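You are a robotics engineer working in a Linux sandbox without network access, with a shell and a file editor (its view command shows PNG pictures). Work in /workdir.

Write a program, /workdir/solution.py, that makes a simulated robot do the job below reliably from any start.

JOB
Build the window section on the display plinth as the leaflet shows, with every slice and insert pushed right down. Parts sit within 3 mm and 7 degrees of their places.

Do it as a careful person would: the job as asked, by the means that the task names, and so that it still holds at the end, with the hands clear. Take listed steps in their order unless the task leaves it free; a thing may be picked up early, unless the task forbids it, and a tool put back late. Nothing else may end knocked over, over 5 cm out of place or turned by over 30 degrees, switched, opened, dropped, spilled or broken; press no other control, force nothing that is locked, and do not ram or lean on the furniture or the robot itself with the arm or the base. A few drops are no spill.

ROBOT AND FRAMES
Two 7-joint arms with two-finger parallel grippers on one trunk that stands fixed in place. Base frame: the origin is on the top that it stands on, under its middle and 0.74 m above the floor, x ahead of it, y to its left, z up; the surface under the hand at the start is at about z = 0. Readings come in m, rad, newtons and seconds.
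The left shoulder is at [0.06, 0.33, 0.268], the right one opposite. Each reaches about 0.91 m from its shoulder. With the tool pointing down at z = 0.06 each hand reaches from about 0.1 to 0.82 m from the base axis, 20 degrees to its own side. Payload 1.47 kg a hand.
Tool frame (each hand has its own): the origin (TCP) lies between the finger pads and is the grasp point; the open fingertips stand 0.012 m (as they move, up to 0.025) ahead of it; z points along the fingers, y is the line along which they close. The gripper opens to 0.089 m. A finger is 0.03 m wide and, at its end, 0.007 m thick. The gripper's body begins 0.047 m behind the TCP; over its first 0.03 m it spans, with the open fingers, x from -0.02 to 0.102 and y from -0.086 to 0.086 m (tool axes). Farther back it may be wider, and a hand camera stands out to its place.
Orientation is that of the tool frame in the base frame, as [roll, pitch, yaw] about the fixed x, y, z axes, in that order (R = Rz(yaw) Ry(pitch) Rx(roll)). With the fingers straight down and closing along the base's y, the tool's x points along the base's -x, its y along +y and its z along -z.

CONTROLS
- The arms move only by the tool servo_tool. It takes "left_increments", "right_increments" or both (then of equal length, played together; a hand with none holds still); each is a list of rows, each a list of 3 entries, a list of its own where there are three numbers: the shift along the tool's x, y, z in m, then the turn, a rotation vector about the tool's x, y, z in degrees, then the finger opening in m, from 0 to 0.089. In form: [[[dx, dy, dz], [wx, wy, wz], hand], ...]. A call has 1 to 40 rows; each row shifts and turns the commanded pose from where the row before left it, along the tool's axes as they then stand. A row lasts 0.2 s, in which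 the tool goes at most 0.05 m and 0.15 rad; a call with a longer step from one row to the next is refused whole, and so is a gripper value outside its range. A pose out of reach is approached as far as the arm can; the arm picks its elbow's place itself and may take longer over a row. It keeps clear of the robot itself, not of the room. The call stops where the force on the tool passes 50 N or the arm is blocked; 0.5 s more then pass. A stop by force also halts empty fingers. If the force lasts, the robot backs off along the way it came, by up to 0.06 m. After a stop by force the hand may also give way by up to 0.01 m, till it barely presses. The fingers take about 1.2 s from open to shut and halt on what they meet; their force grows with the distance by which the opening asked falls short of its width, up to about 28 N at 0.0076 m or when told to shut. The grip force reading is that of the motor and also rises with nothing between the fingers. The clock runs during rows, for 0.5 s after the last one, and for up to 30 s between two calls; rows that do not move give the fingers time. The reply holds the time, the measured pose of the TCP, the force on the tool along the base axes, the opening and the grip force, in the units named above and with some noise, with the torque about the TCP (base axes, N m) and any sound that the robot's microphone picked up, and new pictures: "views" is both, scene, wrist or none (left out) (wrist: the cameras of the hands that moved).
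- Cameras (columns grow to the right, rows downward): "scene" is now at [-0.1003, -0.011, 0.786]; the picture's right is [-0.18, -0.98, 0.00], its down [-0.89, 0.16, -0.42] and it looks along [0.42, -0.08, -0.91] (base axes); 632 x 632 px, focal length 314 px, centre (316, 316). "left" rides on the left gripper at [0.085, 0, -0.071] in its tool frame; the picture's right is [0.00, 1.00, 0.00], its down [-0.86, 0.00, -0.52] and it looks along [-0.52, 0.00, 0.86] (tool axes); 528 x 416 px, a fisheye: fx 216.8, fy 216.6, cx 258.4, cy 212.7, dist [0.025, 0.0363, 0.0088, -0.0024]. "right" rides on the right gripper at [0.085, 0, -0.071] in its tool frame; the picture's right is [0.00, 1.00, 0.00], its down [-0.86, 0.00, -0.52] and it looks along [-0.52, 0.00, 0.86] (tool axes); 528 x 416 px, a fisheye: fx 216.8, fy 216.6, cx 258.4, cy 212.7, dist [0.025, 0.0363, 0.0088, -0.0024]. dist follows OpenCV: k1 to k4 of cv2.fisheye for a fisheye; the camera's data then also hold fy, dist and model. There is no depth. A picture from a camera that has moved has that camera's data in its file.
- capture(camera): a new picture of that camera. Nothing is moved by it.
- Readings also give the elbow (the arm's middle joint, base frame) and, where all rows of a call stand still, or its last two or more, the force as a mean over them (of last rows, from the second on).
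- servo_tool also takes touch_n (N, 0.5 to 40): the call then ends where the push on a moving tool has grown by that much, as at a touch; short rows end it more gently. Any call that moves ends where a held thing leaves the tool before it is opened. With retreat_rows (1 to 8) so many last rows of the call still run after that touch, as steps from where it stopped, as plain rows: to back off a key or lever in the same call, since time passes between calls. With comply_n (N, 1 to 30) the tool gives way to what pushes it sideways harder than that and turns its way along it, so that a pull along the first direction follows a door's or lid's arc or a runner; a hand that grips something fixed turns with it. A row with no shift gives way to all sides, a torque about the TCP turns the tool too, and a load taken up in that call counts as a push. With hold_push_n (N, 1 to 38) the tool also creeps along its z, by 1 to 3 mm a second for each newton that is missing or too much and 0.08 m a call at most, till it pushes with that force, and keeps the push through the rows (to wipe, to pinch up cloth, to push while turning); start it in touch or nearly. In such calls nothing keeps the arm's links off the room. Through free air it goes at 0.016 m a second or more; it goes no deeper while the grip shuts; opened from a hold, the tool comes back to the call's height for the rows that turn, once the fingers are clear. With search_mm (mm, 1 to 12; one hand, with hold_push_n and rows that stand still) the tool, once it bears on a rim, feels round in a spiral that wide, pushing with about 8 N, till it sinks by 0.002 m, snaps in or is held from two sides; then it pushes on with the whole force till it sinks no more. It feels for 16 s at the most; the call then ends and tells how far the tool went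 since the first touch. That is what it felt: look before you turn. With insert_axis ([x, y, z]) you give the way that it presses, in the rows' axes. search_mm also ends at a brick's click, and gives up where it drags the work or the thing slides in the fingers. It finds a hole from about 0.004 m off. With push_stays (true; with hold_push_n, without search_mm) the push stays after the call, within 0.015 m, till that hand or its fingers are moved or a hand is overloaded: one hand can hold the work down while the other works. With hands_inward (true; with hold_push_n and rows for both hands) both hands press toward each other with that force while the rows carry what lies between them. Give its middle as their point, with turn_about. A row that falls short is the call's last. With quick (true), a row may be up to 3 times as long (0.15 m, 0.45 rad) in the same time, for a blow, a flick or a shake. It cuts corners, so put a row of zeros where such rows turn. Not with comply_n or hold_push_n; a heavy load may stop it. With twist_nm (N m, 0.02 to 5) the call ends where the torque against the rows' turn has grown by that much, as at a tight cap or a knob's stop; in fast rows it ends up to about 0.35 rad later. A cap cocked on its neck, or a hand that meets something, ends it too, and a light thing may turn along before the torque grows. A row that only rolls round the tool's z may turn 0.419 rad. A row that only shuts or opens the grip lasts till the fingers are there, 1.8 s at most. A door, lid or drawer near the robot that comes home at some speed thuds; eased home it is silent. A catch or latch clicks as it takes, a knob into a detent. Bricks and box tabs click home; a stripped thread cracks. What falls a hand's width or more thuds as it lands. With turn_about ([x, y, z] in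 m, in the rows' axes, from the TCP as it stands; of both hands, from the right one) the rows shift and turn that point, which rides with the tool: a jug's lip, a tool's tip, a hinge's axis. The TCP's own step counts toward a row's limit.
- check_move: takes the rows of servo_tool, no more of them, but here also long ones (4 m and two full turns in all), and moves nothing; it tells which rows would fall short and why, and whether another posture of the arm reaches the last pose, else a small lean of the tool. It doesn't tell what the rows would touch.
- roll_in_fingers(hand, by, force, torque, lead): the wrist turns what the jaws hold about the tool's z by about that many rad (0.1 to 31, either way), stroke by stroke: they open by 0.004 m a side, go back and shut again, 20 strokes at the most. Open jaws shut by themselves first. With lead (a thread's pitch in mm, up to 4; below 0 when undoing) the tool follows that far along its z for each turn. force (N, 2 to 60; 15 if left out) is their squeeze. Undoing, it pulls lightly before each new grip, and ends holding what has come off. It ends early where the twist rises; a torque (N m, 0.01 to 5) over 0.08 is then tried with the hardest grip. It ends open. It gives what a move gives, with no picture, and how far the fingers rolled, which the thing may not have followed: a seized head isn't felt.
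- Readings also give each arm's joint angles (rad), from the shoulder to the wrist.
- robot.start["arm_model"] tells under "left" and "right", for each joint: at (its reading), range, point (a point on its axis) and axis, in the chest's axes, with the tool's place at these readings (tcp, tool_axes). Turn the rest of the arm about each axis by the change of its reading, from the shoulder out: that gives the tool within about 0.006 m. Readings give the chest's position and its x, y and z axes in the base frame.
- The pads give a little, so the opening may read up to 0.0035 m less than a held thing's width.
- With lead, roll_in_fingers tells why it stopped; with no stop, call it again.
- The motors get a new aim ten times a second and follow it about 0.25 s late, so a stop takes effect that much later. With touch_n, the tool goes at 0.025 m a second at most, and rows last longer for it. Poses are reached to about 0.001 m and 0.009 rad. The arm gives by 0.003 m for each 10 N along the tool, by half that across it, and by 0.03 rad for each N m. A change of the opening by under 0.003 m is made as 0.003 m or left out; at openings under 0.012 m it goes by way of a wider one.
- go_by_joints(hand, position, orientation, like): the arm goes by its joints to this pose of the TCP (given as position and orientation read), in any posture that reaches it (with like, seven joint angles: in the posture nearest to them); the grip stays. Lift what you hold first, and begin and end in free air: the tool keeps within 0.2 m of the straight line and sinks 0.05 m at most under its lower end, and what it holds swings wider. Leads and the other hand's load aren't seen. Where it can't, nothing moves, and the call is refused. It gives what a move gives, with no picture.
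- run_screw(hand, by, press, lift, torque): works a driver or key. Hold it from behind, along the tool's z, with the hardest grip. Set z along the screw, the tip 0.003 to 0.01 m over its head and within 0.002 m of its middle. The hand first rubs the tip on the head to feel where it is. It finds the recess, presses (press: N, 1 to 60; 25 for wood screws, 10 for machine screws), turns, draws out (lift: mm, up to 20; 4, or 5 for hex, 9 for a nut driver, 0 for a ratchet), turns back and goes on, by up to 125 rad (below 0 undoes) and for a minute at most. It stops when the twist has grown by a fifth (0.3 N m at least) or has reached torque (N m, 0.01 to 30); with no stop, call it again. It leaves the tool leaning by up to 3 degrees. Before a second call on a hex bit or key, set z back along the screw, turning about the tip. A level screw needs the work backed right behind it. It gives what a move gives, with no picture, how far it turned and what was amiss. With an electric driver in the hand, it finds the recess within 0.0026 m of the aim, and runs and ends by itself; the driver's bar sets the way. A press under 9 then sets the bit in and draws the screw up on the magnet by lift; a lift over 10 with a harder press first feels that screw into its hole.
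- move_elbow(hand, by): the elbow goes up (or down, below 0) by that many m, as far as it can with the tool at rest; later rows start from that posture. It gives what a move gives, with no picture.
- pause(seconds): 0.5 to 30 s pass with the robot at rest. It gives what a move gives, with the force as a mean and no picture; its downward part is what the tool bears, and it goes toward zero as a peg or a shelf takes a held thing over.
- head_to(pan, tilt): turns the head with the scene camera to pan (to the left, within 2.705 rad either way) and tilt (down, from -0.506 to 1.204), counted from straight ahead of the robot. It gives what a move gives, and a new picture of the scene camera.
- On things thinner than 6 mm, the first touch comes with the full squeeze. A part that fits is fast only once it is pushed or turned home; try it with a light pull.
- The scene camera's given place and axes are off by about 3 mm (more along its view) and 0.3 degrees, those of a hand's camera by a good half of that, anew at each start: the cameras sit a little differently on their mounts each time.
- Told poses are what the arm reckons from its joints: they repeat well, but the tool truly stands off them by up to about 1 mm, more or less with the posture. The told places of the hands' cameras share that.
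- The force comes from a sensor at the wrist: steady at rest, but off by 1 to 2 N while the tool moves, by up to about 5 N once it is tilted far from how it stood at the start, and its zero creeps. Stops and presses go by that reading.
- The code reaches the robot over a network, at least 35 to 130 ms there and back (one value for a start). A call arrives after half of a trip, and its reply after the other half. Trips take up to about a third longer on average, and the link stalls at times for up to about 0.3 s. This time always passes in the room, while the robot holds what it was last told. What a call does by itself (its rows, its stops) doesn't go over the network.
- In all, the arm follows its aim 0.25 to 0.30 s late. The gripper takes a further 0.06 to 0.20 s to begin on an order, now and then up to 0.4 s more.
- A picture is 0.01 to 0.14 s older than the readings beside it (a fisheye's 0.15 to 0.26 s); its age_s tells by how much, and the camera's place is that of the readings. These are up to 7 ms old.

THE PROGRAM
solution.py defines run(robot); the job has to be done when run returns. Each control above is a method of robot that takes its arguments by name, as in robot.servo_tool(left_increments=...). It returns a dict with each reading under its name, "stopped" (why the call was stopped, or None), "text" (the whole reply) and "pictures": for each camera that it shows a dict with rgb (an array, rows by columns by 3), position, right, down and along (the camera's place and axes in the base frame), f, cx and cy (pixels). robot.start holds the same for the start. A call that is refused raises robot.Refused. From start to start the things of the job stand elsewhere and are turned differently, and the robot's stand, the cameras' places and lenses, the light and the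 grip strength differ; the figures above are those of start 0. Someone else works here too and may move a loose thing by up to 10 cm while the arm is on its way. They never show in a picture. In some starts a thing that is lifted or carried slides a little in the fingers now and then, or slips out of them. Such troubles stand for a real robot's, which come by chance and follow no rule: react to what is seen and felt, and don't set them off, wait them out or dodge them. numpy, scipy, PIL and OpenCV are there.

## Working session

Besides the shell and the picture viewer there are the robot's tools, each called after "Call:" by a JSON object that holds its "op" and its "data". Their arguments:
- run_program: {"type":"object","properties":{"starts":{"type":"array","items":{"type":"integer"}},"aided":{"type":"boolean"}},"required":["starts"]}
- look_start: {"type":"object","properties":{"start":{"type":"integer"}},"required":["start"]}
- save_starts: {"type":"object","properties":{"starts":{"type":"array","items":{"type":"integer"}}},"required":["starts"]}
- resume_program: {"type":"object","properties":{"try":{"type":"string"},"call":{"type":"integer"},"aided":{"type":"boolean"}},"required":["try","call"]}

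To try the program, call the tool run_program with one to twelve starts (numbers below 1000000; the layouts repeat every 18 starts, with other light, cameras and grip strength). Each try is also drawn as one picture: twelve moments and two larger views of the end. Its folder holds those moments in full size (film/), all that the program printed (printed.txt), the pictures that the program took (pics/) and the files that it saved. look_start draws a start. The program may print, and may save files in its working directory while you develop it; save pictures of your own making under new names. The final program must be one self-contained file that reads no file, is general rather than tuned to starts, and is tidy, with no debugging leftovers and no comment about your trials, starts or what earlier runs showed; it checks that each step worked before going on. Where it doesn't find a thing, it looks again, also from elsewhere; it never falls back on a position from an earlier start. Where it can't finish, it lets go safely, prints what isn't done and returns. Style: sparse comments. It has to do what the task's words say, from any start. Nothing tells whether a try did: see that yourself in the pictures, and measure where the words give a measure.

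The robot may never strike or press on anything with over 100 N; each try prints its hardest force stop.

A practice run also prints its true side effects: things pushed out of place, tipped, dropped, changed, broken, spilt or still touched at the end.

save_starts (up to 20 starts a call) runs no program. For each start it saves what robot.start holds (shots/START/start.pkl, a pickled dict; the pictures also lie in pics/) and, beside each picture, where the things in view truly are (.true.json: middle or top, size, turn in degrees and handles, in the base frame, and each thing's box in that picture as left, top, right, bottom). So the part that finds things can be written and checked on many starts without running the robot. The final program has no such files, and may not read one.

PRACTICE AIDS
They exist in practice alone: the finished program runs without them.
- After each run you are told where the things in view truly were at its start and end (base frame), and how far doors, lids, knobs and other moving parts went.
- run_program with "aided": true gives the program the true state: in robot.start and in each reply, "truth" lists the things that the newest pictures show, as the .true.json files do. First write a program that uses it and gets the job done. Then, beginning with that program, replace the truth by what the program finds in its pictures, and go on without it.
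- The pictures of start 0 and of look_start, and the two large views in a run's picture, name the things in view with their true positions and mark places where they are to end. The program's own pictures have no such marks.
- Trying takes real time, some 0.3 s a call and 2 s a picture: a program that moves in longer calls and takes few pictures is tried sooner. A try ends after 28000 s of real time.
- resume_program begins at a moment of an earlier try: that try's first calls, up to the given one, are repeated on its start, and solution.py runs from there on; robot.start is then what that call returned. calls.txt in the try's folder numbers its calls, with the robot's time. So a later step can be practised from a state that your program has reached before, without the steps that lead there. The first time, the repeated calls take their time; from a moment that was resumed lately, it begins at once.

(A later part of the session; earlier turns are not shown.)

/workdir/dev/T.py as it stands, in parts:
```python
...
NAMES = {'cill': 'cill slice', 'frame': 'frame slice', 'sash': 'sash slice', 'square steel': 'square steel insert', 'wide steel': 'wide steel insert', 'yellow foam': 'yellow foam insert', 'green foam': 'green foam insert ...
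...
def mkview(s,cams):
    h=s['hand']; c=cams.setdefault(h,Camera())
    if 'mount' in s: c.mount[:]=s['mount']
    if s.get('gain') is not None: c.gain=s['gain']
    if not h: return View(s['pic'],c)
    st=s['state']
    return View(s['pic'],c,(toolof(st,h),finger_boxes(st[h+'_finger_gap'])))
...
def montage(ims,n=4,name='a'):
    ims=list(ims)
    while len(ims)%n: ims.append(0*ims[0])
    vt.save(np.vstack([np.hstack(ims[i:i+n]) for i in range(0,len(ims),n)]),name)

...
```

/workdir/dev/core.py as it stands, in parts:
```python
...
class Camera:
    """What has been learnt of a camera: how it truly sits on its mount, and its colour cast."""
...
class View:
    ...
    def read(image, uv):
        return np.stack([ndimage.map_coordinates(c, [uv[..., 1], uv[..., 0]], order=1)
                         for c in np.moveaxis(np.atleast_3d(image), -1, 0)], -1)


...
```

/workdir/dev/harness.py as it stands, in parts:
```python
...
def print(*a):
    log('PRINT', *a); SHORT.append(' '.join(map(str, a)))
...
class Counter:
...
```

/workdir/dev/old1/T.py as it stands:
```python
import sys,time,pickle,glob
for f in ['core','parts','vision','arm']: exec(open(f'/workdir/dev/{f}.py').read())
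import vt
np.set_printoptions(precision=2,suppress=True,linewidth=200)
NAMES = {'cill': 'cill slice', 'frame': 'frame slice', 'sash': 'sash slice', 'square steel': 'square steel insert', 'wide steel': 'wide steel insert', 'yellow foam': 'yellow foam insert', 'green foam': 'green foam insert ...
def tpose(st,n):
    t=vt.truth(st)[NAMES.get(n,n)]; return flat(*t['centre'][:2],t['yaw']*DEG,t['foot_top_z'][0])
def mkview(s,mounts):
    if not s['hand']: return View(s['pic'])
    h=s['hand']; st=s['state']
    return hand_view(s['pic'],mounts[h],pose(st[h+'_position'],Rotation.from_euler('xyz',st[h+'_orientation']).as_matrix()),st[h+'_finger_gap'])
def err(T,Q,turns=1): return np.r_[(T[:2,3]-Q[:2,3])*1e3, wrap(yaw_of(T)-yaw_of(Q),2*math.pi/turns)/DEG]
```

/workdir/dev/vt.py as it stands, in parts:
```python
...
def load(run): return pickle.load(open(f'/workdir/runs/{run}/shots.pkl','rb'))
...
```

```bash
cd /workdir/dev; cat ../runs/030_start2/log.txt | cut -c1-220; echo; sed -n 1,200p ../runs/030_start8/log.txt | cut -c1-220 | head -90
```

```text
[8 13]    no go right [ 480. -440.  240.] -90 <genexpr>
[57 83]    no go left [149.7 -99.4  60. ] 0 circle
[60 89]   match prepare leaflet 17 q 0.43 moved [ 2.7 -5.4 10.4 -0.   1.6  0.9] err [-26.5   2.4  -0.5] -0.2
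[60 89]   locate holder q 0.69 [ 323.2 -126.7    0.1] err [-0.8  0.3  0.1] yaw 0.2 tilt 0/0
[60 89]   locate sash q 0.70 [ 79.9 167.2  -0.2] err [-0.1  1.2 -0.2] yaw 0.4 tilt 0/0
[60 89]   locate frame q 0.76 [ 223.  -316.2   -0. ] err [ 0.   0.8 -0. ] yaw -0.3 tilt 0/0
[60 89]   locate cill q 0.77 [343.3 138.2  -0.1] err [ 0.3  0.2 -0.1] yaw 0.2 tilt 0/0
[60 89]   locate glazing q 0.57 [ 344.6 -264.7   -0. ] err [-0.4  0.3 -0.5] yaw -0.5 tilt 0/0
[60 89]   locate bead q 0.72 [ 102.1 -424.7    0. ] err [0.1 0.3 0. ] yaw 0.2 tilt 0/0
[60 89]   locate square steel q 0.65 [ 317.8 -380.7   -0.1] err [-0.2  1.3 -0.1] yaw 1.1 tilt 0/0
[60 89]   locate wide steel q 0.73 [267.8 315.4   0. ] err [-0.2  0.4  0. ] yaw -0.3 tilt 0/0
[60 89]   match take_stock yellow foam 17 q 0.81 moved [  -0.2  -84.1    0.    -0.5   -0.3 -179.8] err [-0.6  0.1  0.1] yaw 0.4 tilt 0/0
[60 89]   match take_stock green foam 17 q 0.71 moved [ 0.2 -0.1 -0.  -0.1 -0.1  0. ] err [-1.   0.4  0.1] yaw 0.2 tilt 0/0
[60 89]   match take_stock bridge 17 q 0.87 moved [-82.    0.1  -0.    4.3  -0.6 179.8] err [-0.7  0.8  0. ] yaw -0.0 tilt 3/3
[60 89] right err [-0.3  0.6  0. ] yaw -0.1 tilt 0/0 mount [ 0.1  1.5 -2.9]
[60 89] left err [0.2 0.8 0. ] yaw -0.1 tilt 0/0 mount [ 0.4 -0.6  0.4]
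[62 89] --- cill left cost 0.0 w 0.028 lean 0->-0 yaw 216->180 short 0 final True
[64 125]   match take cill 1 q 0.91 moved [-0.1  0.3 -0.1  0.   0.  -0.1] err [ 0.5  0.5 -0.2] yaw 0.1 tilt 0/0
[69 133]   track cill slid [-0.1 -0.2 -0.1 -0.2  0.   0.2] q [0.88, 0.88, 0.88, 0.88, 0.88] err [0.  0.7 0.2] yaw 0.0 tilt 0/0 gap 28.10
[71 137]   track cill slid [ 0.1 -0.4 -0.  -0.2 -0.  -0.1] q [0.79, 0.79, 0.54, 0.79, 0.79] err [-0.2  0.6  0.4] yaw 0.1 tilt 0/0 gap 28.10
[71 137]   sight cill [-0.1 -0.1  0.  -0.  -0.   0.1] q [0.68]
[75 140]    stop: stopped in row 6 (left hand): the force on the tool changed by as much
[79 147]   match inspect cill 1 q 0.84 moved [ 0.5  0.2 -0.4 -0.  -0.1 -0. ] err [ 0.3 -0.2 -0.3] yaw 0.1 tilt 0/0
[83 153] --- frame right cost 0.7 w 0.07 lean -0->-0 yaw -183->-90 short 0 final True
[85 159]   match take frame 1 q 0.88 moved [ 0.   0.1 -0.   0.   0.   0.1] err [ 0.   0.7 -0. ] yaw -0.1 tilt 0/0
[92 169]   track frame slid [ 0.3 -0.6  0.3  0.  -0.1 -0. ] q [0.78, 0.78, 0.26, 0.78, 0.78] err [-0.1  0.1 -0.4] yaw -0.4 tilt 0/0 gap 70.10
[94 176]   track frame slid [-1.2  0.5  2.2 -0.1  6.5 -0. ] q [0.78, 0.78, 0.66, 0.78, 0.78] err [-0.  -0.1 -0. ] yaw -0.4 tilt 7/7 gap 70.10
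[94 176]   sight frame [ 0.2 -0.6  0.   0.   0.   0. ] q [0.47]
[100 183]    stop: stopped in row 5 (right hand): the force on the tool changed by as muc
[104 189]   match inspect frame 1 q 0.87 moved [ 0.2 -0.   0.4 -0.  -0.3 -0.1] err [-0.5  0.   0.3] yaw -0.4 tilt 0/0
[108 194] --- sash left cost 1.5 w 0.068 lean -15->-15 yaw 262->90 short 0 final True
[110 205]   match take sash 1 q 0.03 moved [ 0.2  2.3  0.   0.  -0.  -3.9] err [83.5 14.7 -0.2] yaw -1.4 tilt 0/0
[110 205] PRINT sash: it is not where it was
[114 205]    no go left [ 79.9 197.2 170. ] -90 circle
[123 228]   locate sash q 0.82 [ -5.9 153.9  -0. ] err [ 0.1  0.9 -0. ] yaw -0.2 tilt 0/0
[125 228] --- sash left cost 2.4 w 0.068 lean -0->-0 yaw 80->90 short 0 final False
[127 238]   match take sash 1 q 0.87 moved [-0.2  0.2  0.1  0.   0.  -0.2] err [-0.2  0.7  0.1] yaw -0.4 tilt 0/0
[133 247]   track sash slid [ 0.3 -0.1  0.1 -0.   0.1 -0.1] q [0.71, 0.71, 0.28, 0.71, 0.71] err [0.4 0.3 0.3] yaw -0.5 tilt 0/0 gap 67.90
[135 253]   track sash slid [-0.4  0.1 -0.1 -0.1 -0.   0.1] q [0.75, 0.75, 0.16, 0.75, 0.75] err [-0.5  0.5  0.1] yaw -0.3 tilt 0/0 gap 67.90
[135 253]   sight sash [0. 0. 0. 0. 0. 0.] q [0.75]
[144 264]   match inspect sash 1 q 0.91 moved [ 1.3 -0.8 -0.2  0.4 -0.  -0.1] err [-0.   0.8  0.2] yaw 0.0 tilt 0/0
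[147 268]   match inspect sash 2 q 0.87 moved [ 1.3 -0.7 -0.3  0.5  0.1  0. ] err [-0.1  0.9  0. ] yaw 0.1 tilt 0/0
[149 268] --- sash left cost 1.2 w 0.068 lean -15->-15 yaw 269->90 short 0 final True
[151 275]   match take sash 1 q 0.90 moved [ 0.3 -0.1  0.   0.  -0.   0. ] err [0.1 1.1 0.1] yaw 0.1 tilt 0/0
[155 280]    stop: stopped in row 7 (left hand): the held thing left the tool; the comman
[156 283] PRINT sash: the lift was cut short
[168 299]   locate sash q 0.83 [274.  182.3  -0.1] err [-0.   0.3 -0.1] yaw -0.4 tilt 0/0
[172 305] --- sash right cost 1.5 w 0.068 lean 0->-0 yaw -226->-90 short 0 final True
[174 311]   match take sash 1 q 0.88 moved [-0.1  0.4  0.2  0.  -0.  -0. ] err [-0.2  0.   0. ] yaw -0.5 tilt 0/0
[179 319]   track sash slid [-0.1 -0.1  0.   0.1  0.  -0. ] q [0.79, 0.79, 0.26, 0.79, 0.79] err [-0.2  0.7  0. ] yaw -0.4 tilt 0/0 gap 67.90
[181 326]   track sash slid [ 1.  -0.3 -0.2  0.2  0.   0.1] q [0.81, 0.81, 0.16, 0.81, 0.81] err [-0.7  1.   0.5] yaw -0.1 tilt 0/0 gap 67.90
[181 326]   sight sash [ 0.2 -0.6  0.   0.   0.   0. ] q [0.4]
[188 333]    stop: stopped in row 5 (right hand): the force on the tool changed by as muc
[192 340]   match inspect sash 1 q 0.83 moved [ 0.7  0.6 -0.4  0.4 -0.2  0.1] err [-0.5 -0.2 -0.1] yaw 0.1 tilt 0/0
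[194 340] --- square steel right cost 0.0 w 0.031 lean 0->-0 yaw -133->-90 short 0 final True
[196 345]   match take square steel 1 q 0.56 moved [-0.3 -0.1 -0.   0.  -0.  -1.7] err [-0.3  1.  -0.1] yaw -0.6 tilt 0/0
[201 350]    stop: stopped in row 5 (right hand): the held thing left the tool; the comma
[202 353] PRINT square steel: the lift was cut short
[214 372]   locate square steel q 0.67 [ 317.1 -379.7   -0.1] err [-0.9  0.3 -0.1] yaw -1.0 tilt 0/0
[216 372] --- square steel right cost 0.0 w 0.031 lean 0->-0 yaw -135->-90 short 0 final True
[218 380]   match take square steel 1 q 0.47 moved [ 0.4  0.3 -0.  -0.  -0.   0.3] err [-0.8  0.7 -0.1] yaw -0.8 tilt 0/0
[223 387]   track square steel slid [-0.1 -0.4 -0.7 -0.2  0.2 -0. ] q [0.51, 0.29, 0.29, 0.5, 0.5] err [-0.4  1.   0.5] yaw 0.4 tilt 0/1 gap 30.70
[225 392]   track square steel slid [-0.2 -0.2  0.8 -0.4  0.6  0.1] q [0.77, 0.77, 0.64, 0.77, 0.65] err [-0.4  0.3 -0.2] yaw -0.2 tilt 1/0 gap 30.70
[225 392]   sight square steel [ 0.6  0.4  0.  -0.  -0.  -0.3] q [0.9]
[233 402]    creep 27.3:0 25.2:0 24.4:4 24.2:9 side [-1.2 -1.7] xy [-0.   0.4] gap 30.70
[236 404]   track square steel slid [ 0.6  0.2  3.9  0.3 -0.8 -0. ] q [0.55, 0.64, 0.64, 0.72, 0.63] err [-0.7  0.9 -0.5] yaw -0.3 tilt 1/1 gap 30.70
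[236 404]   sight square steel [-1.9  1.   0.   0.  -0.   0.1] q [0.49]
[252 427]    creep 28.0:1 24.8:-0 22.7:0 22.4:4 20.9:6 19.5:8 18.2:11 16.1:10 13.8:16 11.8:15 6.9:15 2.1:15 0.5:16 -0.8:15 side [-1.1 -0.2] xy [2.3 2. ] gap 30.70
[256 432]   match inspect square steel 1 q 0.74 moved [ 2.7 -0.4 -1.1 -0.2 -2.5  0.1] err [-0.   2.  -0.1] yaw 0.2 tilt 2/0
[275 457]    creep 29.3:-0 27.2:-0 26.9:6 26.5:9 26.3:13 23.5:13 19.4:13 14.1:13 10.2:13 4.8:13 1.4:15 1.4:18 side [-0.9 -1.6] xy [0.5 0.5] gap 22.10
[278 460]   match inspect square steel 1 q 0.76 moved [ 1.5 -1.1 -2.7 -2.  -1.8  0.2] err [ 0.5  0.7 -2.8] yaw 0.2 tilt 3/0
[282 466] --- wide steel left cost 0.7 w 0.032 lean -15->-15 yaw 68->90 short 0 final True
[284 470]   match take wide steel 1 q 0.84 moved [-0.6 -0.1 -0.  -0.   0.  -0.1] err [-0.3 -0.2  0. ] yaw -0.4 tilt 0/0
[289 478]   track wide steel slid [-0.8  0.6  0.7  0.5  0.4  0.1] q [0.77, 0.76, 0.76, 0.77, 0.76] err [ 0.3  0.9 -1.3] yaw -0.4 tilt 1/0 gap 31.90
[291 484]   track wide steel slid [ 0.3 -0.5 -0.1  0.1  0.2 -0. ] q [0.75, 0.64, 0.64, 0.75, 0.64] err [ 0.1  0.6 -0.1] yaw -0.2 tilt 0/0 gap 31.90
[291 484]   sight wide steel [-0.7 -0.2  0.   0.   0.   0.6] q [0.86]
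[307 506]    creep 26.8:-0 24.4:-0 22.4:-0 20.2:1 20.2:8 20.0:12 19.1:12 15.5:14 14.1:16 10.5:18 8.3:18 4.5:18 -0.6:19 side [0.2 1.1] xy [ 0.4 -0.2] gap 31.90
[311 512]   match inspect wide steel 1 q 0.63 moved [-8.5 -0.6  1.2  0.1  5.  -0.2] err [-0.1 -3.9  0.8] yaw -0.0 tilt 6/0
[314 516]   match inspect wide steel 2 q 0.71 moved [ 0.2 -1.6  0.5 -0.6 -0.5  0. ] err [0.4 0.6 0.2] yaw 0.2 tilt 1/0
[335 545]    creep 40.1:0 37.9:0 37.8:7 37.7:12 37.5:17 35.3:17 31.0:17 26.2:17 22.3:17 17.0:17 12.5:17 8.0:17 3.4:17 1.1:20 1.5:24 side [1.  3.5] xy [1.  0.5] gap 19.70
[337 546]    stop: stopped in row 3 (left hand): the held thing left the tool; the comman
[338 548]   match inspect wide steel 1 q 0.73 moved [-1.2  0.1  1.5  0.3 -0.6  0.9] err [0.8 1.  1.6] yaw 0.8 tilt 1/0
[342 554] --- yellow foam right cost 0.9 w 0.012 lean -0->-0 yaw -186->-90 short 26 final True
[349 566]   match take yellow foam 2 q 0.72 moved [-0.5 -0.   0.  -0.1  0.3  0.2] err [-0.9  0.1  0.2] yaw 0.5 tilt 0/0
[355 575]   track yellow foam slid [-0.2 -0.4  0.9 -0.1  0.3 -0.2] q [0.81, 0.81, 0.79, 0.81, 0.76] err [-0.5  0.  -0.6] yaw 0.5 tilt 0/0 gap 7.20
[357 581]   track yellow foam slid [-0.7  0.2  7.1  0.2 -1.3  0.1] q [0.61, 0.75, 0.8, 0.79, 0.51] err [-0.2 -2.6 -8.2] yaw -0.3 tilt 1/0 gap 7.20
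[357 581]   sight yellow foam [-0.5  1.2  0.  -0.  -0.  -0.1] q [0.84]
[387 623]    creep 52.0:0 48.7:0 46.5:0 44.6:0 42.0:0 39.6:0 37.5:0 34.9:0 31.9:0 29.6:0 27.7:0 25.5:-0 23.0:0 20.9:0 18.4:0 15.7:0 15.5:4 15.5:8 15.3:13 15.2:16 15.0:20 14.5:25 11.7:22 7.6:19 6.0:22 5.6:26 4.6:30 side [
[391 628]   match inspect yellow foam 1 q 0.57 moved [ 5.8 -0.9  8.  -1.4 -3.2 -0.3] err [-0.2  8.4  4.1] yaw -0.5 tilt 5/38
[394 633]   match inspect yellow foam 2 q 0.47 moved [  8.4  -2.  -20.6  -1.7   2.6   0.4] err [  0.7  15.1 -24.4] yaw 0.0 tilt 2/38
[394 633] PRINT yellow foam: no arm can take it
[394 633] PRINT yellow foam: no arm can take it
[394 633] PRINT yellow foam: no arm can take it
[394 633] PRINT yellow foam: no arm can take it
[394 633] PRINT yellow foam: no arm can take it
[394 633] PRINT yellow foam: no arm can take it
[394 633] PRINT yellow foam: no arm can take it
[394 633] PRINT yellow foam: no arm can take it
[394 633] PRINT Stopped: the yellow foam could not be fitted

[61 89]   match prepare leaflet 18 q 0.61 moved [ 3.6 -0.2  0.6  0.  -1.  -0.6] err [-24.1  -0.2  -0.5] -0.2
[61 89]   locate holder q 0.56 [525.1 -66.7  -0. ] err [-0.9  0.3 -0. ] yaw -0.6 tilt 0/0
[61 89]   locate sash q 0.64 [193.1 171.2   0.1] err [-0.9  0.2  0.1] yaw 0.2 tilt 0/0
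[61 89]   locate frame q 0.77 [ 180.3 -265.    -0.2] err [-0.7 -0.  -0.2] yaw -0.5 tilt 0/0
[61 89]   locate cill q 0.70 [388.1 217.9   0.4] err [-0.9 -0.1  0.4] yaw 0.3 tilt 0/0
[61 89]   locate glazing q 0.63 [ 406.4 -321.6    0. ] err [-0.6  0.4 -0.5] yaw -0.3 tilt 0/0
[61 89]   locate bead q 0.83 [ 297.7 -410.6   -0.1] err [-0.3  0.4 -0.1] yaw 0.8 tilt 0/0
[61 89]   locate square steel q 0.86 [ 589.7 -364.4   -0. ] err [-1.3 -0.4 -0. ] yaw 0.2 tilt 0/0
[61 89]   locate wide steel q 0.70 [596.6 329.1   0. ] err [-1.4  0.1  0. ] yaw 0.2 tilt 0/0
[61 89]   match take_stock yellow foam 18 q 0.79 moved [   1.5  -84.3    0.     1.2   -0.4 -179.7] err [-1.3  0.5  0. ] yaw -0.3 tilt 1/0
[61 89]   match take_stock green foam 18 q 0.77 moved [   0.1   -0.5   -0.1    0.1   -0.8 -179.4] err [-1.   0.5 -0.1] yaw 0.0 tilt 1/0
[61 89]   match take_stock bridge 18 q 0.83 moved [ -81.8    0.2   -0.    -4.     0.8 -180. ] err [-0.2 -0.3 -0.1] yaw -0.6 tilt 3/3
[61 89] right err [-0.2  0.2  0. ] yaw -0.1 tilt 0/0 mount [-0.8 -1.3  3.9]
[61 89] left err [-1.   0.3  0. ] yaw 0.1 tilt 0/0 mount [1.1 0.8 1.6]
[63 89] --- cill left cost 0.0 w 0.028 lean 0->-0 yaw 180->180 short 0 final True
[65 125]   match take cill 1 q 0.71 moved [ 0.3  0.6 -0.1  0.  -0.   0. ] err [-0.3 -0.5  0.3] yaw 0.3 tilt 0/0
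[71 134]   track cill slid [ 0.1  0.2  0.6 -0.3 -0.2 -0.2] q [0.7, 0.7, 0.5, 0.7, 0.7] err [-1.3 -0.5 -0.2] yaw -0.4 tilt 0/0 gap 27.90
[73 138]   track cill slid [-0.   0.3 -0.1 -0.1  0.1 -0.1] q [0.76, 0.76, 0.76, 0.76, 0.76] err [-0.6 -0.  -0.6] yaw 0.2 tilt 0/0 gap 27.90
[73 138]   sight cill [-0.   0.3  0.  -0.  -0.   0. ] q [0.82]
[77 141]    stop: stopped in row 6 (left hand): the force on the tool changed by as much
[81 147]   match inspect cill 1 q 0.76 moved [-0.6 -0.8 -0.  -0.6 -0.5 -0. ] err [-1.4 -0.7 -0.3] yaw 0.1 tilt 1/0
[87 152] --- frame right cost 1.4 w 0.07 lean 15->15 yaw -117->-90 short 0 final True
[89 157]   match take frame 1 q 0.90 moved [ 0.2  0.4  0.2 -0.  -0.   0. ] err [-0.4 -0.4 -0.1] yaw -0.5 tilt 0/0
[95 166]   track frame slid [-0.2 -0.   0.1  0.2 -0.1  0.3] q [0.79, 0.79, 0.17, 0.79, 0.79] err [-0.6 -0.4  0.3] yaw 0.2 tilt 0/0 gap 70.10
[97 172]   track frame slid [ 0.3 -0.4  0.   0.   0.1  0. ] q [0.84, 0.84, 0.19, 0.84, 0.84] err [-0.3  0.2 -0.3] yaw -0.2 tilt 0/0 gap 70.10
[97 172]   sight frame [-0.   1.   0.   0.   0.  -0.2] q [0.51]
[104 179]    stop: stopped in row 5 (right hand): the force on the tool changed by as muc
[108 186]   match inspect frame 1 q 0.95 moved [ 0.3 -0.   0.1  0.   0.   0.1] err [-0.8  0.4 -0.1] yaw -0.1 tilt 0/0
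[112 190] --- sash left cost 0.1 w 0.068 lean 0->-0 yaw 183->90 short 0 final True
[114 198]   match take sash 1 q 0.74 moved [-0.2 -0.1 -0.   0.   0.  -0.5] err [-1.   0.1  0.1] yaw -0.3 tilt 0/0
[120 207]   track sash slid [-0.2  0.4  0.2 -0.1 -0.1  0.2] q [0.7, 0.7, 0.13, 0.7, 0.7] err [-0.5 -0.1 -0.4] yaw -0.2 tilt 0/0 gap 67.90
[122 212]   track sash slid [ 0.9  0.2  4.4 -0.   2.  -0.1] q [0.79, 0.79, 0.79, 0.79, 0.79] err [-1.  -0.1  0.1] yaw 0.0 tilt 2/2 gap 67.90
[122 212]   sight sash [ 0.1 -0.8  0.  -0.  -0.   0.3] q [0.75]
[132 225]   match inspect sash 1 q 0.81 moved [-0.8 -0.1  0.1 -0.2  0.4  0. ] err [-1.3 -0.2 -0.1] yaw -0.2 tilt 0/0
[136 230] --- square steel right cost 0.0 w 0.031 lean 0->-0 yaw -109->-90 short 0 final True
[138 235]   match take square steel 1 q 0.78 moved [ 0.3 -0.4  0.  -0.  -0.  -0.9] err [-0.8 -0.3 -0. ] yaw -0.7 tilt 0/0
[144 243]   track square steel slid [ 0.2 -0.4 -0.1 -0.5  0.4  0.1] q [0.76, 0.76, 0.76, 0.76, 0.76] err [-0.6  0.2 -0.3] yaw 0.4 tilt 0/1 gap 30.70
[146 248]   track square steel slid [ 0.  -0.4  0.2 -0.   0.1  0.1] q [0.79, 0.79, 0.61, 0.79, 0.54] err [-0.7  0.5 -0.4] yaw -0.1 tilt 0/0 gap 30.70
[146 248]   sight square steel [ 0.5 -1.   0.   0.  -0.   0.3] q [0.94]
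[163 272]    creep 26.8:0 24.3:-0 21.9:-0 20.5:2 20.5:6 20.5:12 20.4:14 19.0:17 16.6:17 15.2:23 15.0:26 12.9:26 8.2:26 3.8:26 -0.3:26 side [ 0.6 -1.1] xy [0.4 0.6] gap 30.70
[167 278]   match inspect square steel 1 q 0.75 moved [ 0.2  1.   1.5  0.8 -0.   0. ] err [-0.4  1.2  0.2] yaw 0.1 tilt 1/1
[189 310]    creep 31.1:-0 29.0:0 28.7:5 28.6:9 28.6:13 28.3:18 28.2:22 28.1:25 25.9:25 22.0:25 17.7:26 12.9:25 7.4:26 3.3:25 1.6:28 1.3:30 side [ 0.  -1.7] xy [ 0.7 -1.1] gap 22.00
[191 311]    stop: stopped in row 3 (right hand): the held thing left the tool; the comma
[192 313]   match inspect square steel 1 q 0.81 moved [ 2.2 -2.1 -1.  -1.2 -1.   0.2] err [ 0.2  0.6 -1. ] yaw 0.1 tilt 2/0
[196 317] --- wide steel left cost 0.1 w 0.032 lean 0->-0 yaw 62->90 short 0 final True
[198 322]   match take wide steel 1 q 0.80 moved [-0.1 -0.5  0.   0.   0.  -0.8] err [-1.  -0.3  0.1] yaw -0.6 tilt 0/0
[205 331]   track wide steel slid [0.1 0.6 0.3 0.  0.3 0.1] q [0.72, 0.72, 0.6, 0.72, 0.72] err [-1.6 -0.5 -0.8] yaw 0.5 tilt 0/0 gap 31.90
[207 336]   track wide steel slid [-0.9  0.2  0.2  0.3 -0.1  0. ] q [0.56, 0.6, 0.6, 0.7, 0.55] err [-0.4 -0.6  0. ] yaw 0.0 tilt 0/0 gap 31.90
[207 336]   sight wide steel [0.8 1.  0.  0.  0.  0.3] q [0.82]
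[225 361]    creep 27.9:-0 25.4:0 22.7:0 20.8:1 20.7:5 20.6:8 18.5:11 16.8:10 14.0:14 11.5:14 7.1:14 2.5:14 0.5:14 -0.4:14 side [ 0.8 -0.9] xy [-0.3  0.2] gap 31.90
[229 366]   match inspect wide steel 1 q 0.65 moved [-2.   0.5  0.6  0.8  1.2  0.6] err [-0.7 -1.7 -0. ] yaw -0.2 tilt 2/1
[251 397]    creep 40.9:0 37.7:-0 37.2:3 37.0:6 36.8:11 36.2:13 33.4:13 29.8:13 24.5:13 19.9:12 15.2:13 11.0:13 6.1:13 1.4:14 1.3:15 1.3:17 side [-0.2  1.5] xy [ 0.6 -0.3] gap 22.90
[254 401]   match inspect wide steel 1 q 0.73 moved [-1.2 -2.5 -2.9 -2.4  1.8  0.6] err [-0.8  0.  -2.9] yaw -0.4 tilt 3/1
[258 405] --- yellow foam right cost 0.8 w 0.012 lean 1->-0 yaw -183->-90 short 26 final True
[265 418]   match take yellow foam 2 q 0.67 moved [ 1.8  1.1  0.1  1.1 -1.   0.3] err [-0.1  0.8  0. ] yaw -0.0 tilt 1/0
[270 426]   track yellow foam slid [-0.7  0.1  0.2 -0.1  0.3  0. ] q [0.81, 0.83, 0.81, 0.8, 0.68] err [-0.2 -0.  -0.6] yaw 0.1 tilt 1/1 gap 7.70
[272 431]   track yellow foam slid [ 1.   0.2  4.5 -0.   4.6  0.1] q [0.53, 0.54, 0.59, 0.54, 0.57] err [ 0.4  3.6 -5. ] yaw -0.2 tilt 4/1 gap 7.70
[272 431]   sight yellow foam [ 0.7 -1.5  0.   0.  -0.   0.1] q [0.86]
[292 458]    creep 26.4:0 24.4:0 21.7:0 19.7:0 17.2:1 17.1:4 17.0:10 17.0:13 16.4:18 15.9:20 14.8:21 12.0:23 7.2:20 6.3:22 5.0:23 4.1:26 3.6:28 side [-1.6  5.9] xy [-2.4  4.7] gap 7.70
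[296 464]   match inspect yellow foam 1 q 0.51 moved [ 9.3 -2.8  9.8 -1.  -1.5  3. ] err [0.2 7.8 7.6] yaw 2.4 tilt 3/51
[299 468]   match inspect yellow foam 2 q 0.30 moved [ 3.9  0.8 -7.   1.8  4.5  0.7] err [-1.5  6.2 -9.4] yaw 0.1 tilt 4/51
[299 468] PRINT yellow foam: it did not stay where it was put
[311 488]   locate yellow foam q 0.14 [324.6  92.6   0. ] err [ 11.6  84.6 -50. ] yaw -88.4 tilt 0/51
[311 488]   match take_stock yellow foam 4 q 0.25 moved [ -0.3 -82.6  -0.    0.2  -0.6 177.3] err [214.9 -33.9 -45. ] yaw 82.6 tilt 0/51
[311 488] PRINT yellow foam: it is not to be seen
[361 559]   locate yellow foam q 0.31 [ 456.7 -137.9    0. ] err [ 143.7 -145.9  -50. ] yaw -0.4 tilt 0/51
[361 559]   match take_stock yellow foam 16 q 0.22 moved [ -0.  -84.9  -0.    4.    8.1 178.6] err [213.  -34.9 -45.2] yaw 84.1 tilt 6/51
[361 559] PRINT yellow foam: it is not to be seen
[411 630]   locate yellow foam q 0.24 [ 456.4 -142.2    0. ] err [ 143.4 -150.2  -50. ] yaw -0.3 tilt 0/51
[411 630]   match take_stock yellow foam 16 q 0.20 moved [ -3.9 -80.5  -0.   -0.5   0.  168.8] err [218.6 -36.5 -45. ] yaw 74.1 tilt 0/51
[411 630] PRINT yellow foam: it is not to be seen
[461 699]   locate yellow foam q 0.27 [ 456.5 -137.7    0. ] err [ 143.5 -145.7  -50. ] yaw -0.5 tilt 0/51
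[461 699]   match take_stock yellow foam 16 q 0.20 moved [  0.1 -84.7  -0.    4.3   8.  178.4] err [212.8 -35.1 -45.2] yaw 83.9 tilt 6/51
[461 699] PRINT yellow foam: it is not to be seen
[511 769]   locate yellow foam q 0.27 [ 456.4 -137.4    0. ] err [ 143.4 -145.4  -50. ] yaw -0.5 tilt 0/51
[511 769]   match take_stock yellow foam 16 q 0.18 moved [  0.4 -83.5  -0.    0.7   5.8 176.1] err [213.8 -35.5 -45.1] yaw 81.6 tilt 4/51
[511 769] PRINT yellow foam: it is not to be seen
[561 839]   locate yellow foam q 0.27 [ 456.7 -137.     0. ] err [ 143.7 -145.   -50. ] yaw -0.2 tilt 0/51
[561 839]   match take_stock yellow foam 16 q 0.30 moved [  6.1 -88.1  -0.    8.9  11.7 177.9] err [205.  -32.7 -45.5] yaw 83.5 tilt 9/51
[561 839] PRINT yellow foam: it is not to be seen
[611 908]   locate yellow foam q 0.28 [ 456.6 -141.7    0. ] err [ 143.6 -149.7  -50. ] yaw -0.6 tilt 0/51
[611 908]   match take_stock yellow foam 16 q 0.30 moved [  6.3 -88.4  -0.    8.7  12.5 177.7] err [205.  -32.6 -45.5] yaw 83.4 tilt 10/51
[611 908] PRINT yellow foam: it is not to be seen
[661 978]   locate yellow foam q 0.30 [ 456.6 -137.5    0. ] err [ 143.6 -145.5  -50. ] yaw -0.3 tilt 0/51
[661 978]   match take_stock yellow foam 16 q 0.19 moved [  3.4 -83.7  -0.    6.1   5.9 175.2] err [208.6 -35.  -45.2] yaw 80.6 tilt 6/51
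[661 978] PRINT yellow foam: it is not to be seen
[661 978] PRINT Stopped: the yellow foam could not be fitted
```

```bash
cd /workdir/dev; cat > t13.py <<'E'
exec(open('T.py').read())
ims=[]
for run in ['../runs/030_start2','../runs/030_start8']:
    S=pickle.load(open(run+'/shots.pkl','rb'))
    for s in S:
        if 'yellow' in s['tag'] and 'track' in s['tag']:
            im=cv2.resize(s['pic']['rgb'][130:350,170:350],None,fx=2.2,fy=2.2,interpolation=cv2.INTER_CUBIC)
            ims.append(im); print(s['tag'],s['call'],s['truth']['yellow foam insert'])
montage(ims,4)
E
python3 t13.py
```

```text
transfer/track yellow foam 355 {'name': 'yellow foam insert', 'centre': [0.327, -0.085, 0.163], 'size': [0.047, 0.012, 0.07], 'yaw': -6.0, 'tilt': 0, 'foot_top_z': [0.128, 0.199]}
transfer/lower/sight/track yellow foam 357 {'name': 'yellow foam insert', 'centre': [0.114, -0.047, 0.135], 'size': [0.047, 0.012, 0.07], 'yaw': 90.0, 'tilt': 0, 'foot_top_z': [0.099, 0.17]}
transfer/track yellow foam 270 {'name': 'yellow foam insert', 'centre': [0.528, -0.025, 0.164], 'size': [0.047, 0.012, 0.07], 'yaw': -3.0, 'tilt': 1, 'foot_top_z': [0.129, 0.199]}
transfer/lower/sight/track yellow foam 272 {'name': 'yellow foam insert', 'centre': [0.311, 0.001, 0.109], 'size': [0.047, 0.012, 0.07], 'yaw': 90.0, 'tilt': 1, 'foot_top_z': [0.074, 0.144]}
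```

View /workdir/v/a.png

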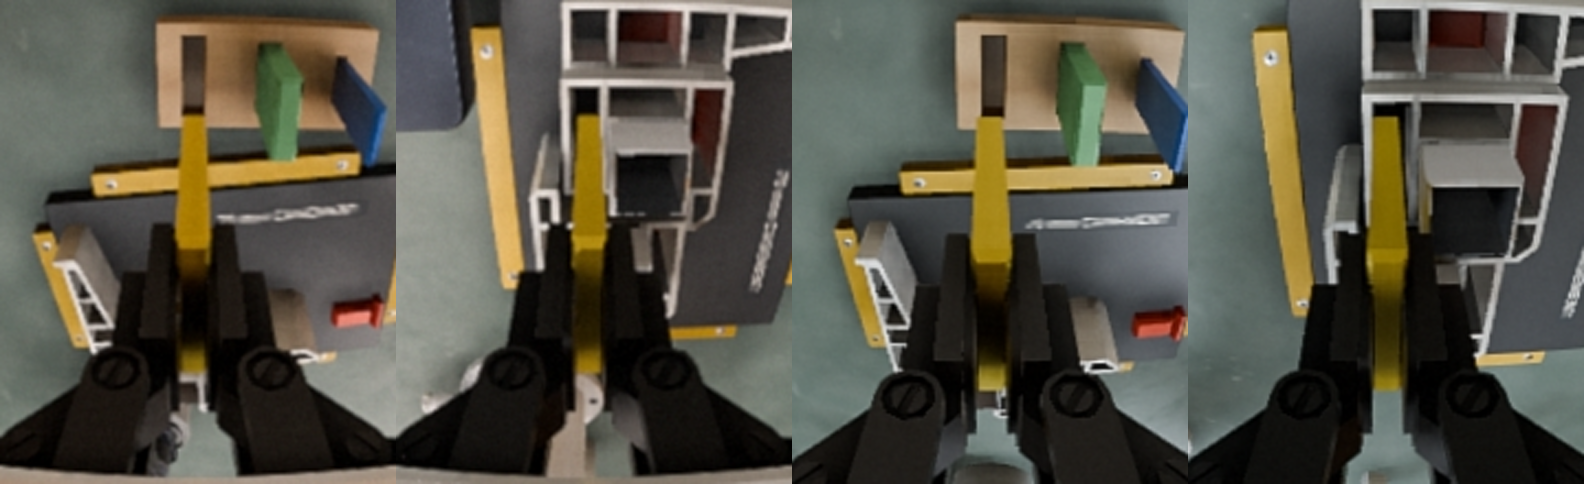

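```bash
cd /workdir/dev; cat > t14.py <<'E'
import pickle,glob,collections
for run in sorted(glob.glob('../runs/02[3-8]_*')):
    try: S=pickle.load(open(run+'/shots.pkl','rb'))
    except Exception as e: print(run,e); continue
    print(run,len(S),list(S[-1].keys()) if S else None, collections.Counter(s['tag'].split()[0] for s in S))
S=pickle.load(open('../runs/026_start1/shots.pkl','rb'))
print([s['tag'] for s in S])
E
python3 t14.py | cut -c1-1500; du -sh ../runs; df -h /workdir | tail -1
```

```text
../runs/023_start3 51 ['tag', 'hand', 'pic', 'mount', 'where', 'truth', 'state'] Counter({'calib': 10, 'pre': 8, 'lift': 8, 'hover': 8, 'in': 7, 'after': 7, 'pressed': 2, 'stuck': 1})
../runs/024_start3 33 ['tag', 'hand', 'pic', 'mount', 'where', 'truth', 'state'] Counter({'pre': 6, 'lift': 6, 'hover': 6, 'in': 6, 'after': 6, 'pressed': 3})
../runs/025_start3 30 ['tag', 'hand', 'pic', 'mount', 'where', 'truth', 'state'] Counter({'pre': 5, 'lift': 5, 'hover': 5, 'in': 4, 'after': 4, 'pressing': 3, 'pressed': 3, 'stuck': 1})
../runs/026_start1 30 ['tag', 'hand', 'pic', 'mount', 'where', 'truth', 'state'] Counter({'calib': 10, 'pre': 4, 'lift': 3, 'hover': 3, 'in': 3, 'after': 3, 'lying': 3, 'lost': 1})
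../runs/026_start2 36 ['tag', 'hand', 'pic', 'mount', 'where', 'truth', 'state'] Counter({'calib': 10, 'pre': 5, 'lift': 4, 'hover': 4, 'in': 4, 'after': 4, 'lying': 3, 'pressed': 1, 'lost': 1})
../runs/026_start4 25 ['tag', 'hand', 'pic', 'mount', 'where', 'truth', 'state'] Counter({'calib': 10, 'pre': 4, 'lift': 2, 'hover': 2, 'in': 2, 'after': 2, 'lying': 2, 'lost': 1})
../runs/026_start5 65 ['tag', 'hand', 'pic', 'mount', 'where', 'truth', 'state'] Counter({'calib': 10, 'pre': 10, 'lift': 10, 'hover': 10, 'in': 9, 'after': 9, 'pressed': 3, 'side': 3, 'stuck': 1})
../runs/026_start6 68 ['tag', 'hand', 'pic', 'mount', 'where', 'truth', 'state'] Counter({'pre': 11, 'calib': 10, 'lift': 10, 'hover': 10, 'in': 10, 'after': 10, 'pressed': 4, 'side': 3})
../runs/026_start7 68 ['tag', 'hand', 'pic', 'mount', 'where', 'truth', 'state'] Counter({'pre': 11, 'calib': 10, 'lift': 9, 'hover': 9, 'in': 9, 'after': 9, 'pressed': 4, 'side': 3, 'lying': 3, 'lost': 1})
../runs/027_start3 2 ['tag', 'pic'] Counter({'tip': 2})
../runs/028_start5 6 ['tag', 'hand', 'pic', 'mount', 'where', 'truth', 'state'] Counter({'pre': 1, 'lift': 1, 'hover': 1, 'in': 1, 'after': 1, 'pressed': 1})
['calib', 'calib', 'calib', 'calib', 'calib', 'calib', 'calib', 'calib', 'calib', 'calib', 'pre cill', 'lift cill', 'hover cill', 'in cill', 'after cill', 'pre frame', 'lift frame', 'hover frame', 'in frame', 'after frame', 'pre sash', 'lift sash', 'hover sash', 'in sash', 'after sash', 'pre square steel', 'lost square steel', 'lying square steel', 'lying square steel', 'lying square steel']
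1.3G	../runs
/dev/vda        252G  2.7G   79G   4% /
```

```bash
cd /workdir/dev; cat > mkhand.py <<'E'
exec(open('T.py').read())
D=[]
for run in sorted(glob.glob('../runs/02[3-68]_*')+glob.glob('../runs/030_*')):
    S=pickle.load(open(run+'/shots.pkl','rb')); cams={}
    for s in S:
        if 'hand' not in s or not s['hand']: continue
        c=cams.setdefault(s['hand'],Camera())
        if c.gain is None: mkview(s,cams)
        kind,_,name=s['tag'].partition(' ')
        if kind in('lift','hover') or kind.endswith('track'):
            t=s['truth'].get(NAMES[name])
            if t: D.append(dict(s,gain=c.gain,name=name,t=t,run=run[8:],truth=None))
pickle.dump(D,open('/workdir/v/hand.pkl','wb'))
import collections
print(collections.Counter((d['name'],d['t']['tilt']) for d in D))
d=D[20]; print(d['where'].keys(), d['tag'])
E
python3 mkhand.py
```

```text
Counter({('cill', 0): 18, ('sash', 0): 16, ('frame', 0): 15, ('square steel', 0): 14, ('wide steel', 0): 12, ('yellow foam', 0): 12, ('green foam', 0): 10, ('glazing', 0): 9, ('wide steel', 1): 5, ('bridge', 0): 5, ('yellow foam', 1): 3, ('bead', 0): 3, ('square steel', 1): 3, ('glazing', 1): 2, ('bridge', 3): 2, ('bead', 1): 2, ('wide steel', 48): 1, ('yellow foam', 12): 1, ('green foam', 1): 1, ('green foam', 20): 1, ('glazing', 13): 1, ('frame', 1): 1, ('frame', 4): 1, ('sash', 4): 1, ('bead', 2): 1, ('bridge', 1): 1, ('frame', 7): 1, ('sash', 2): 1})
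dict_keys(['glazing', 'bridge', 'bead', 'plinth', 'cill', 'frame', 'sash', 'square steel', 'wide steel', 'yellow foam']) lift green foam
```

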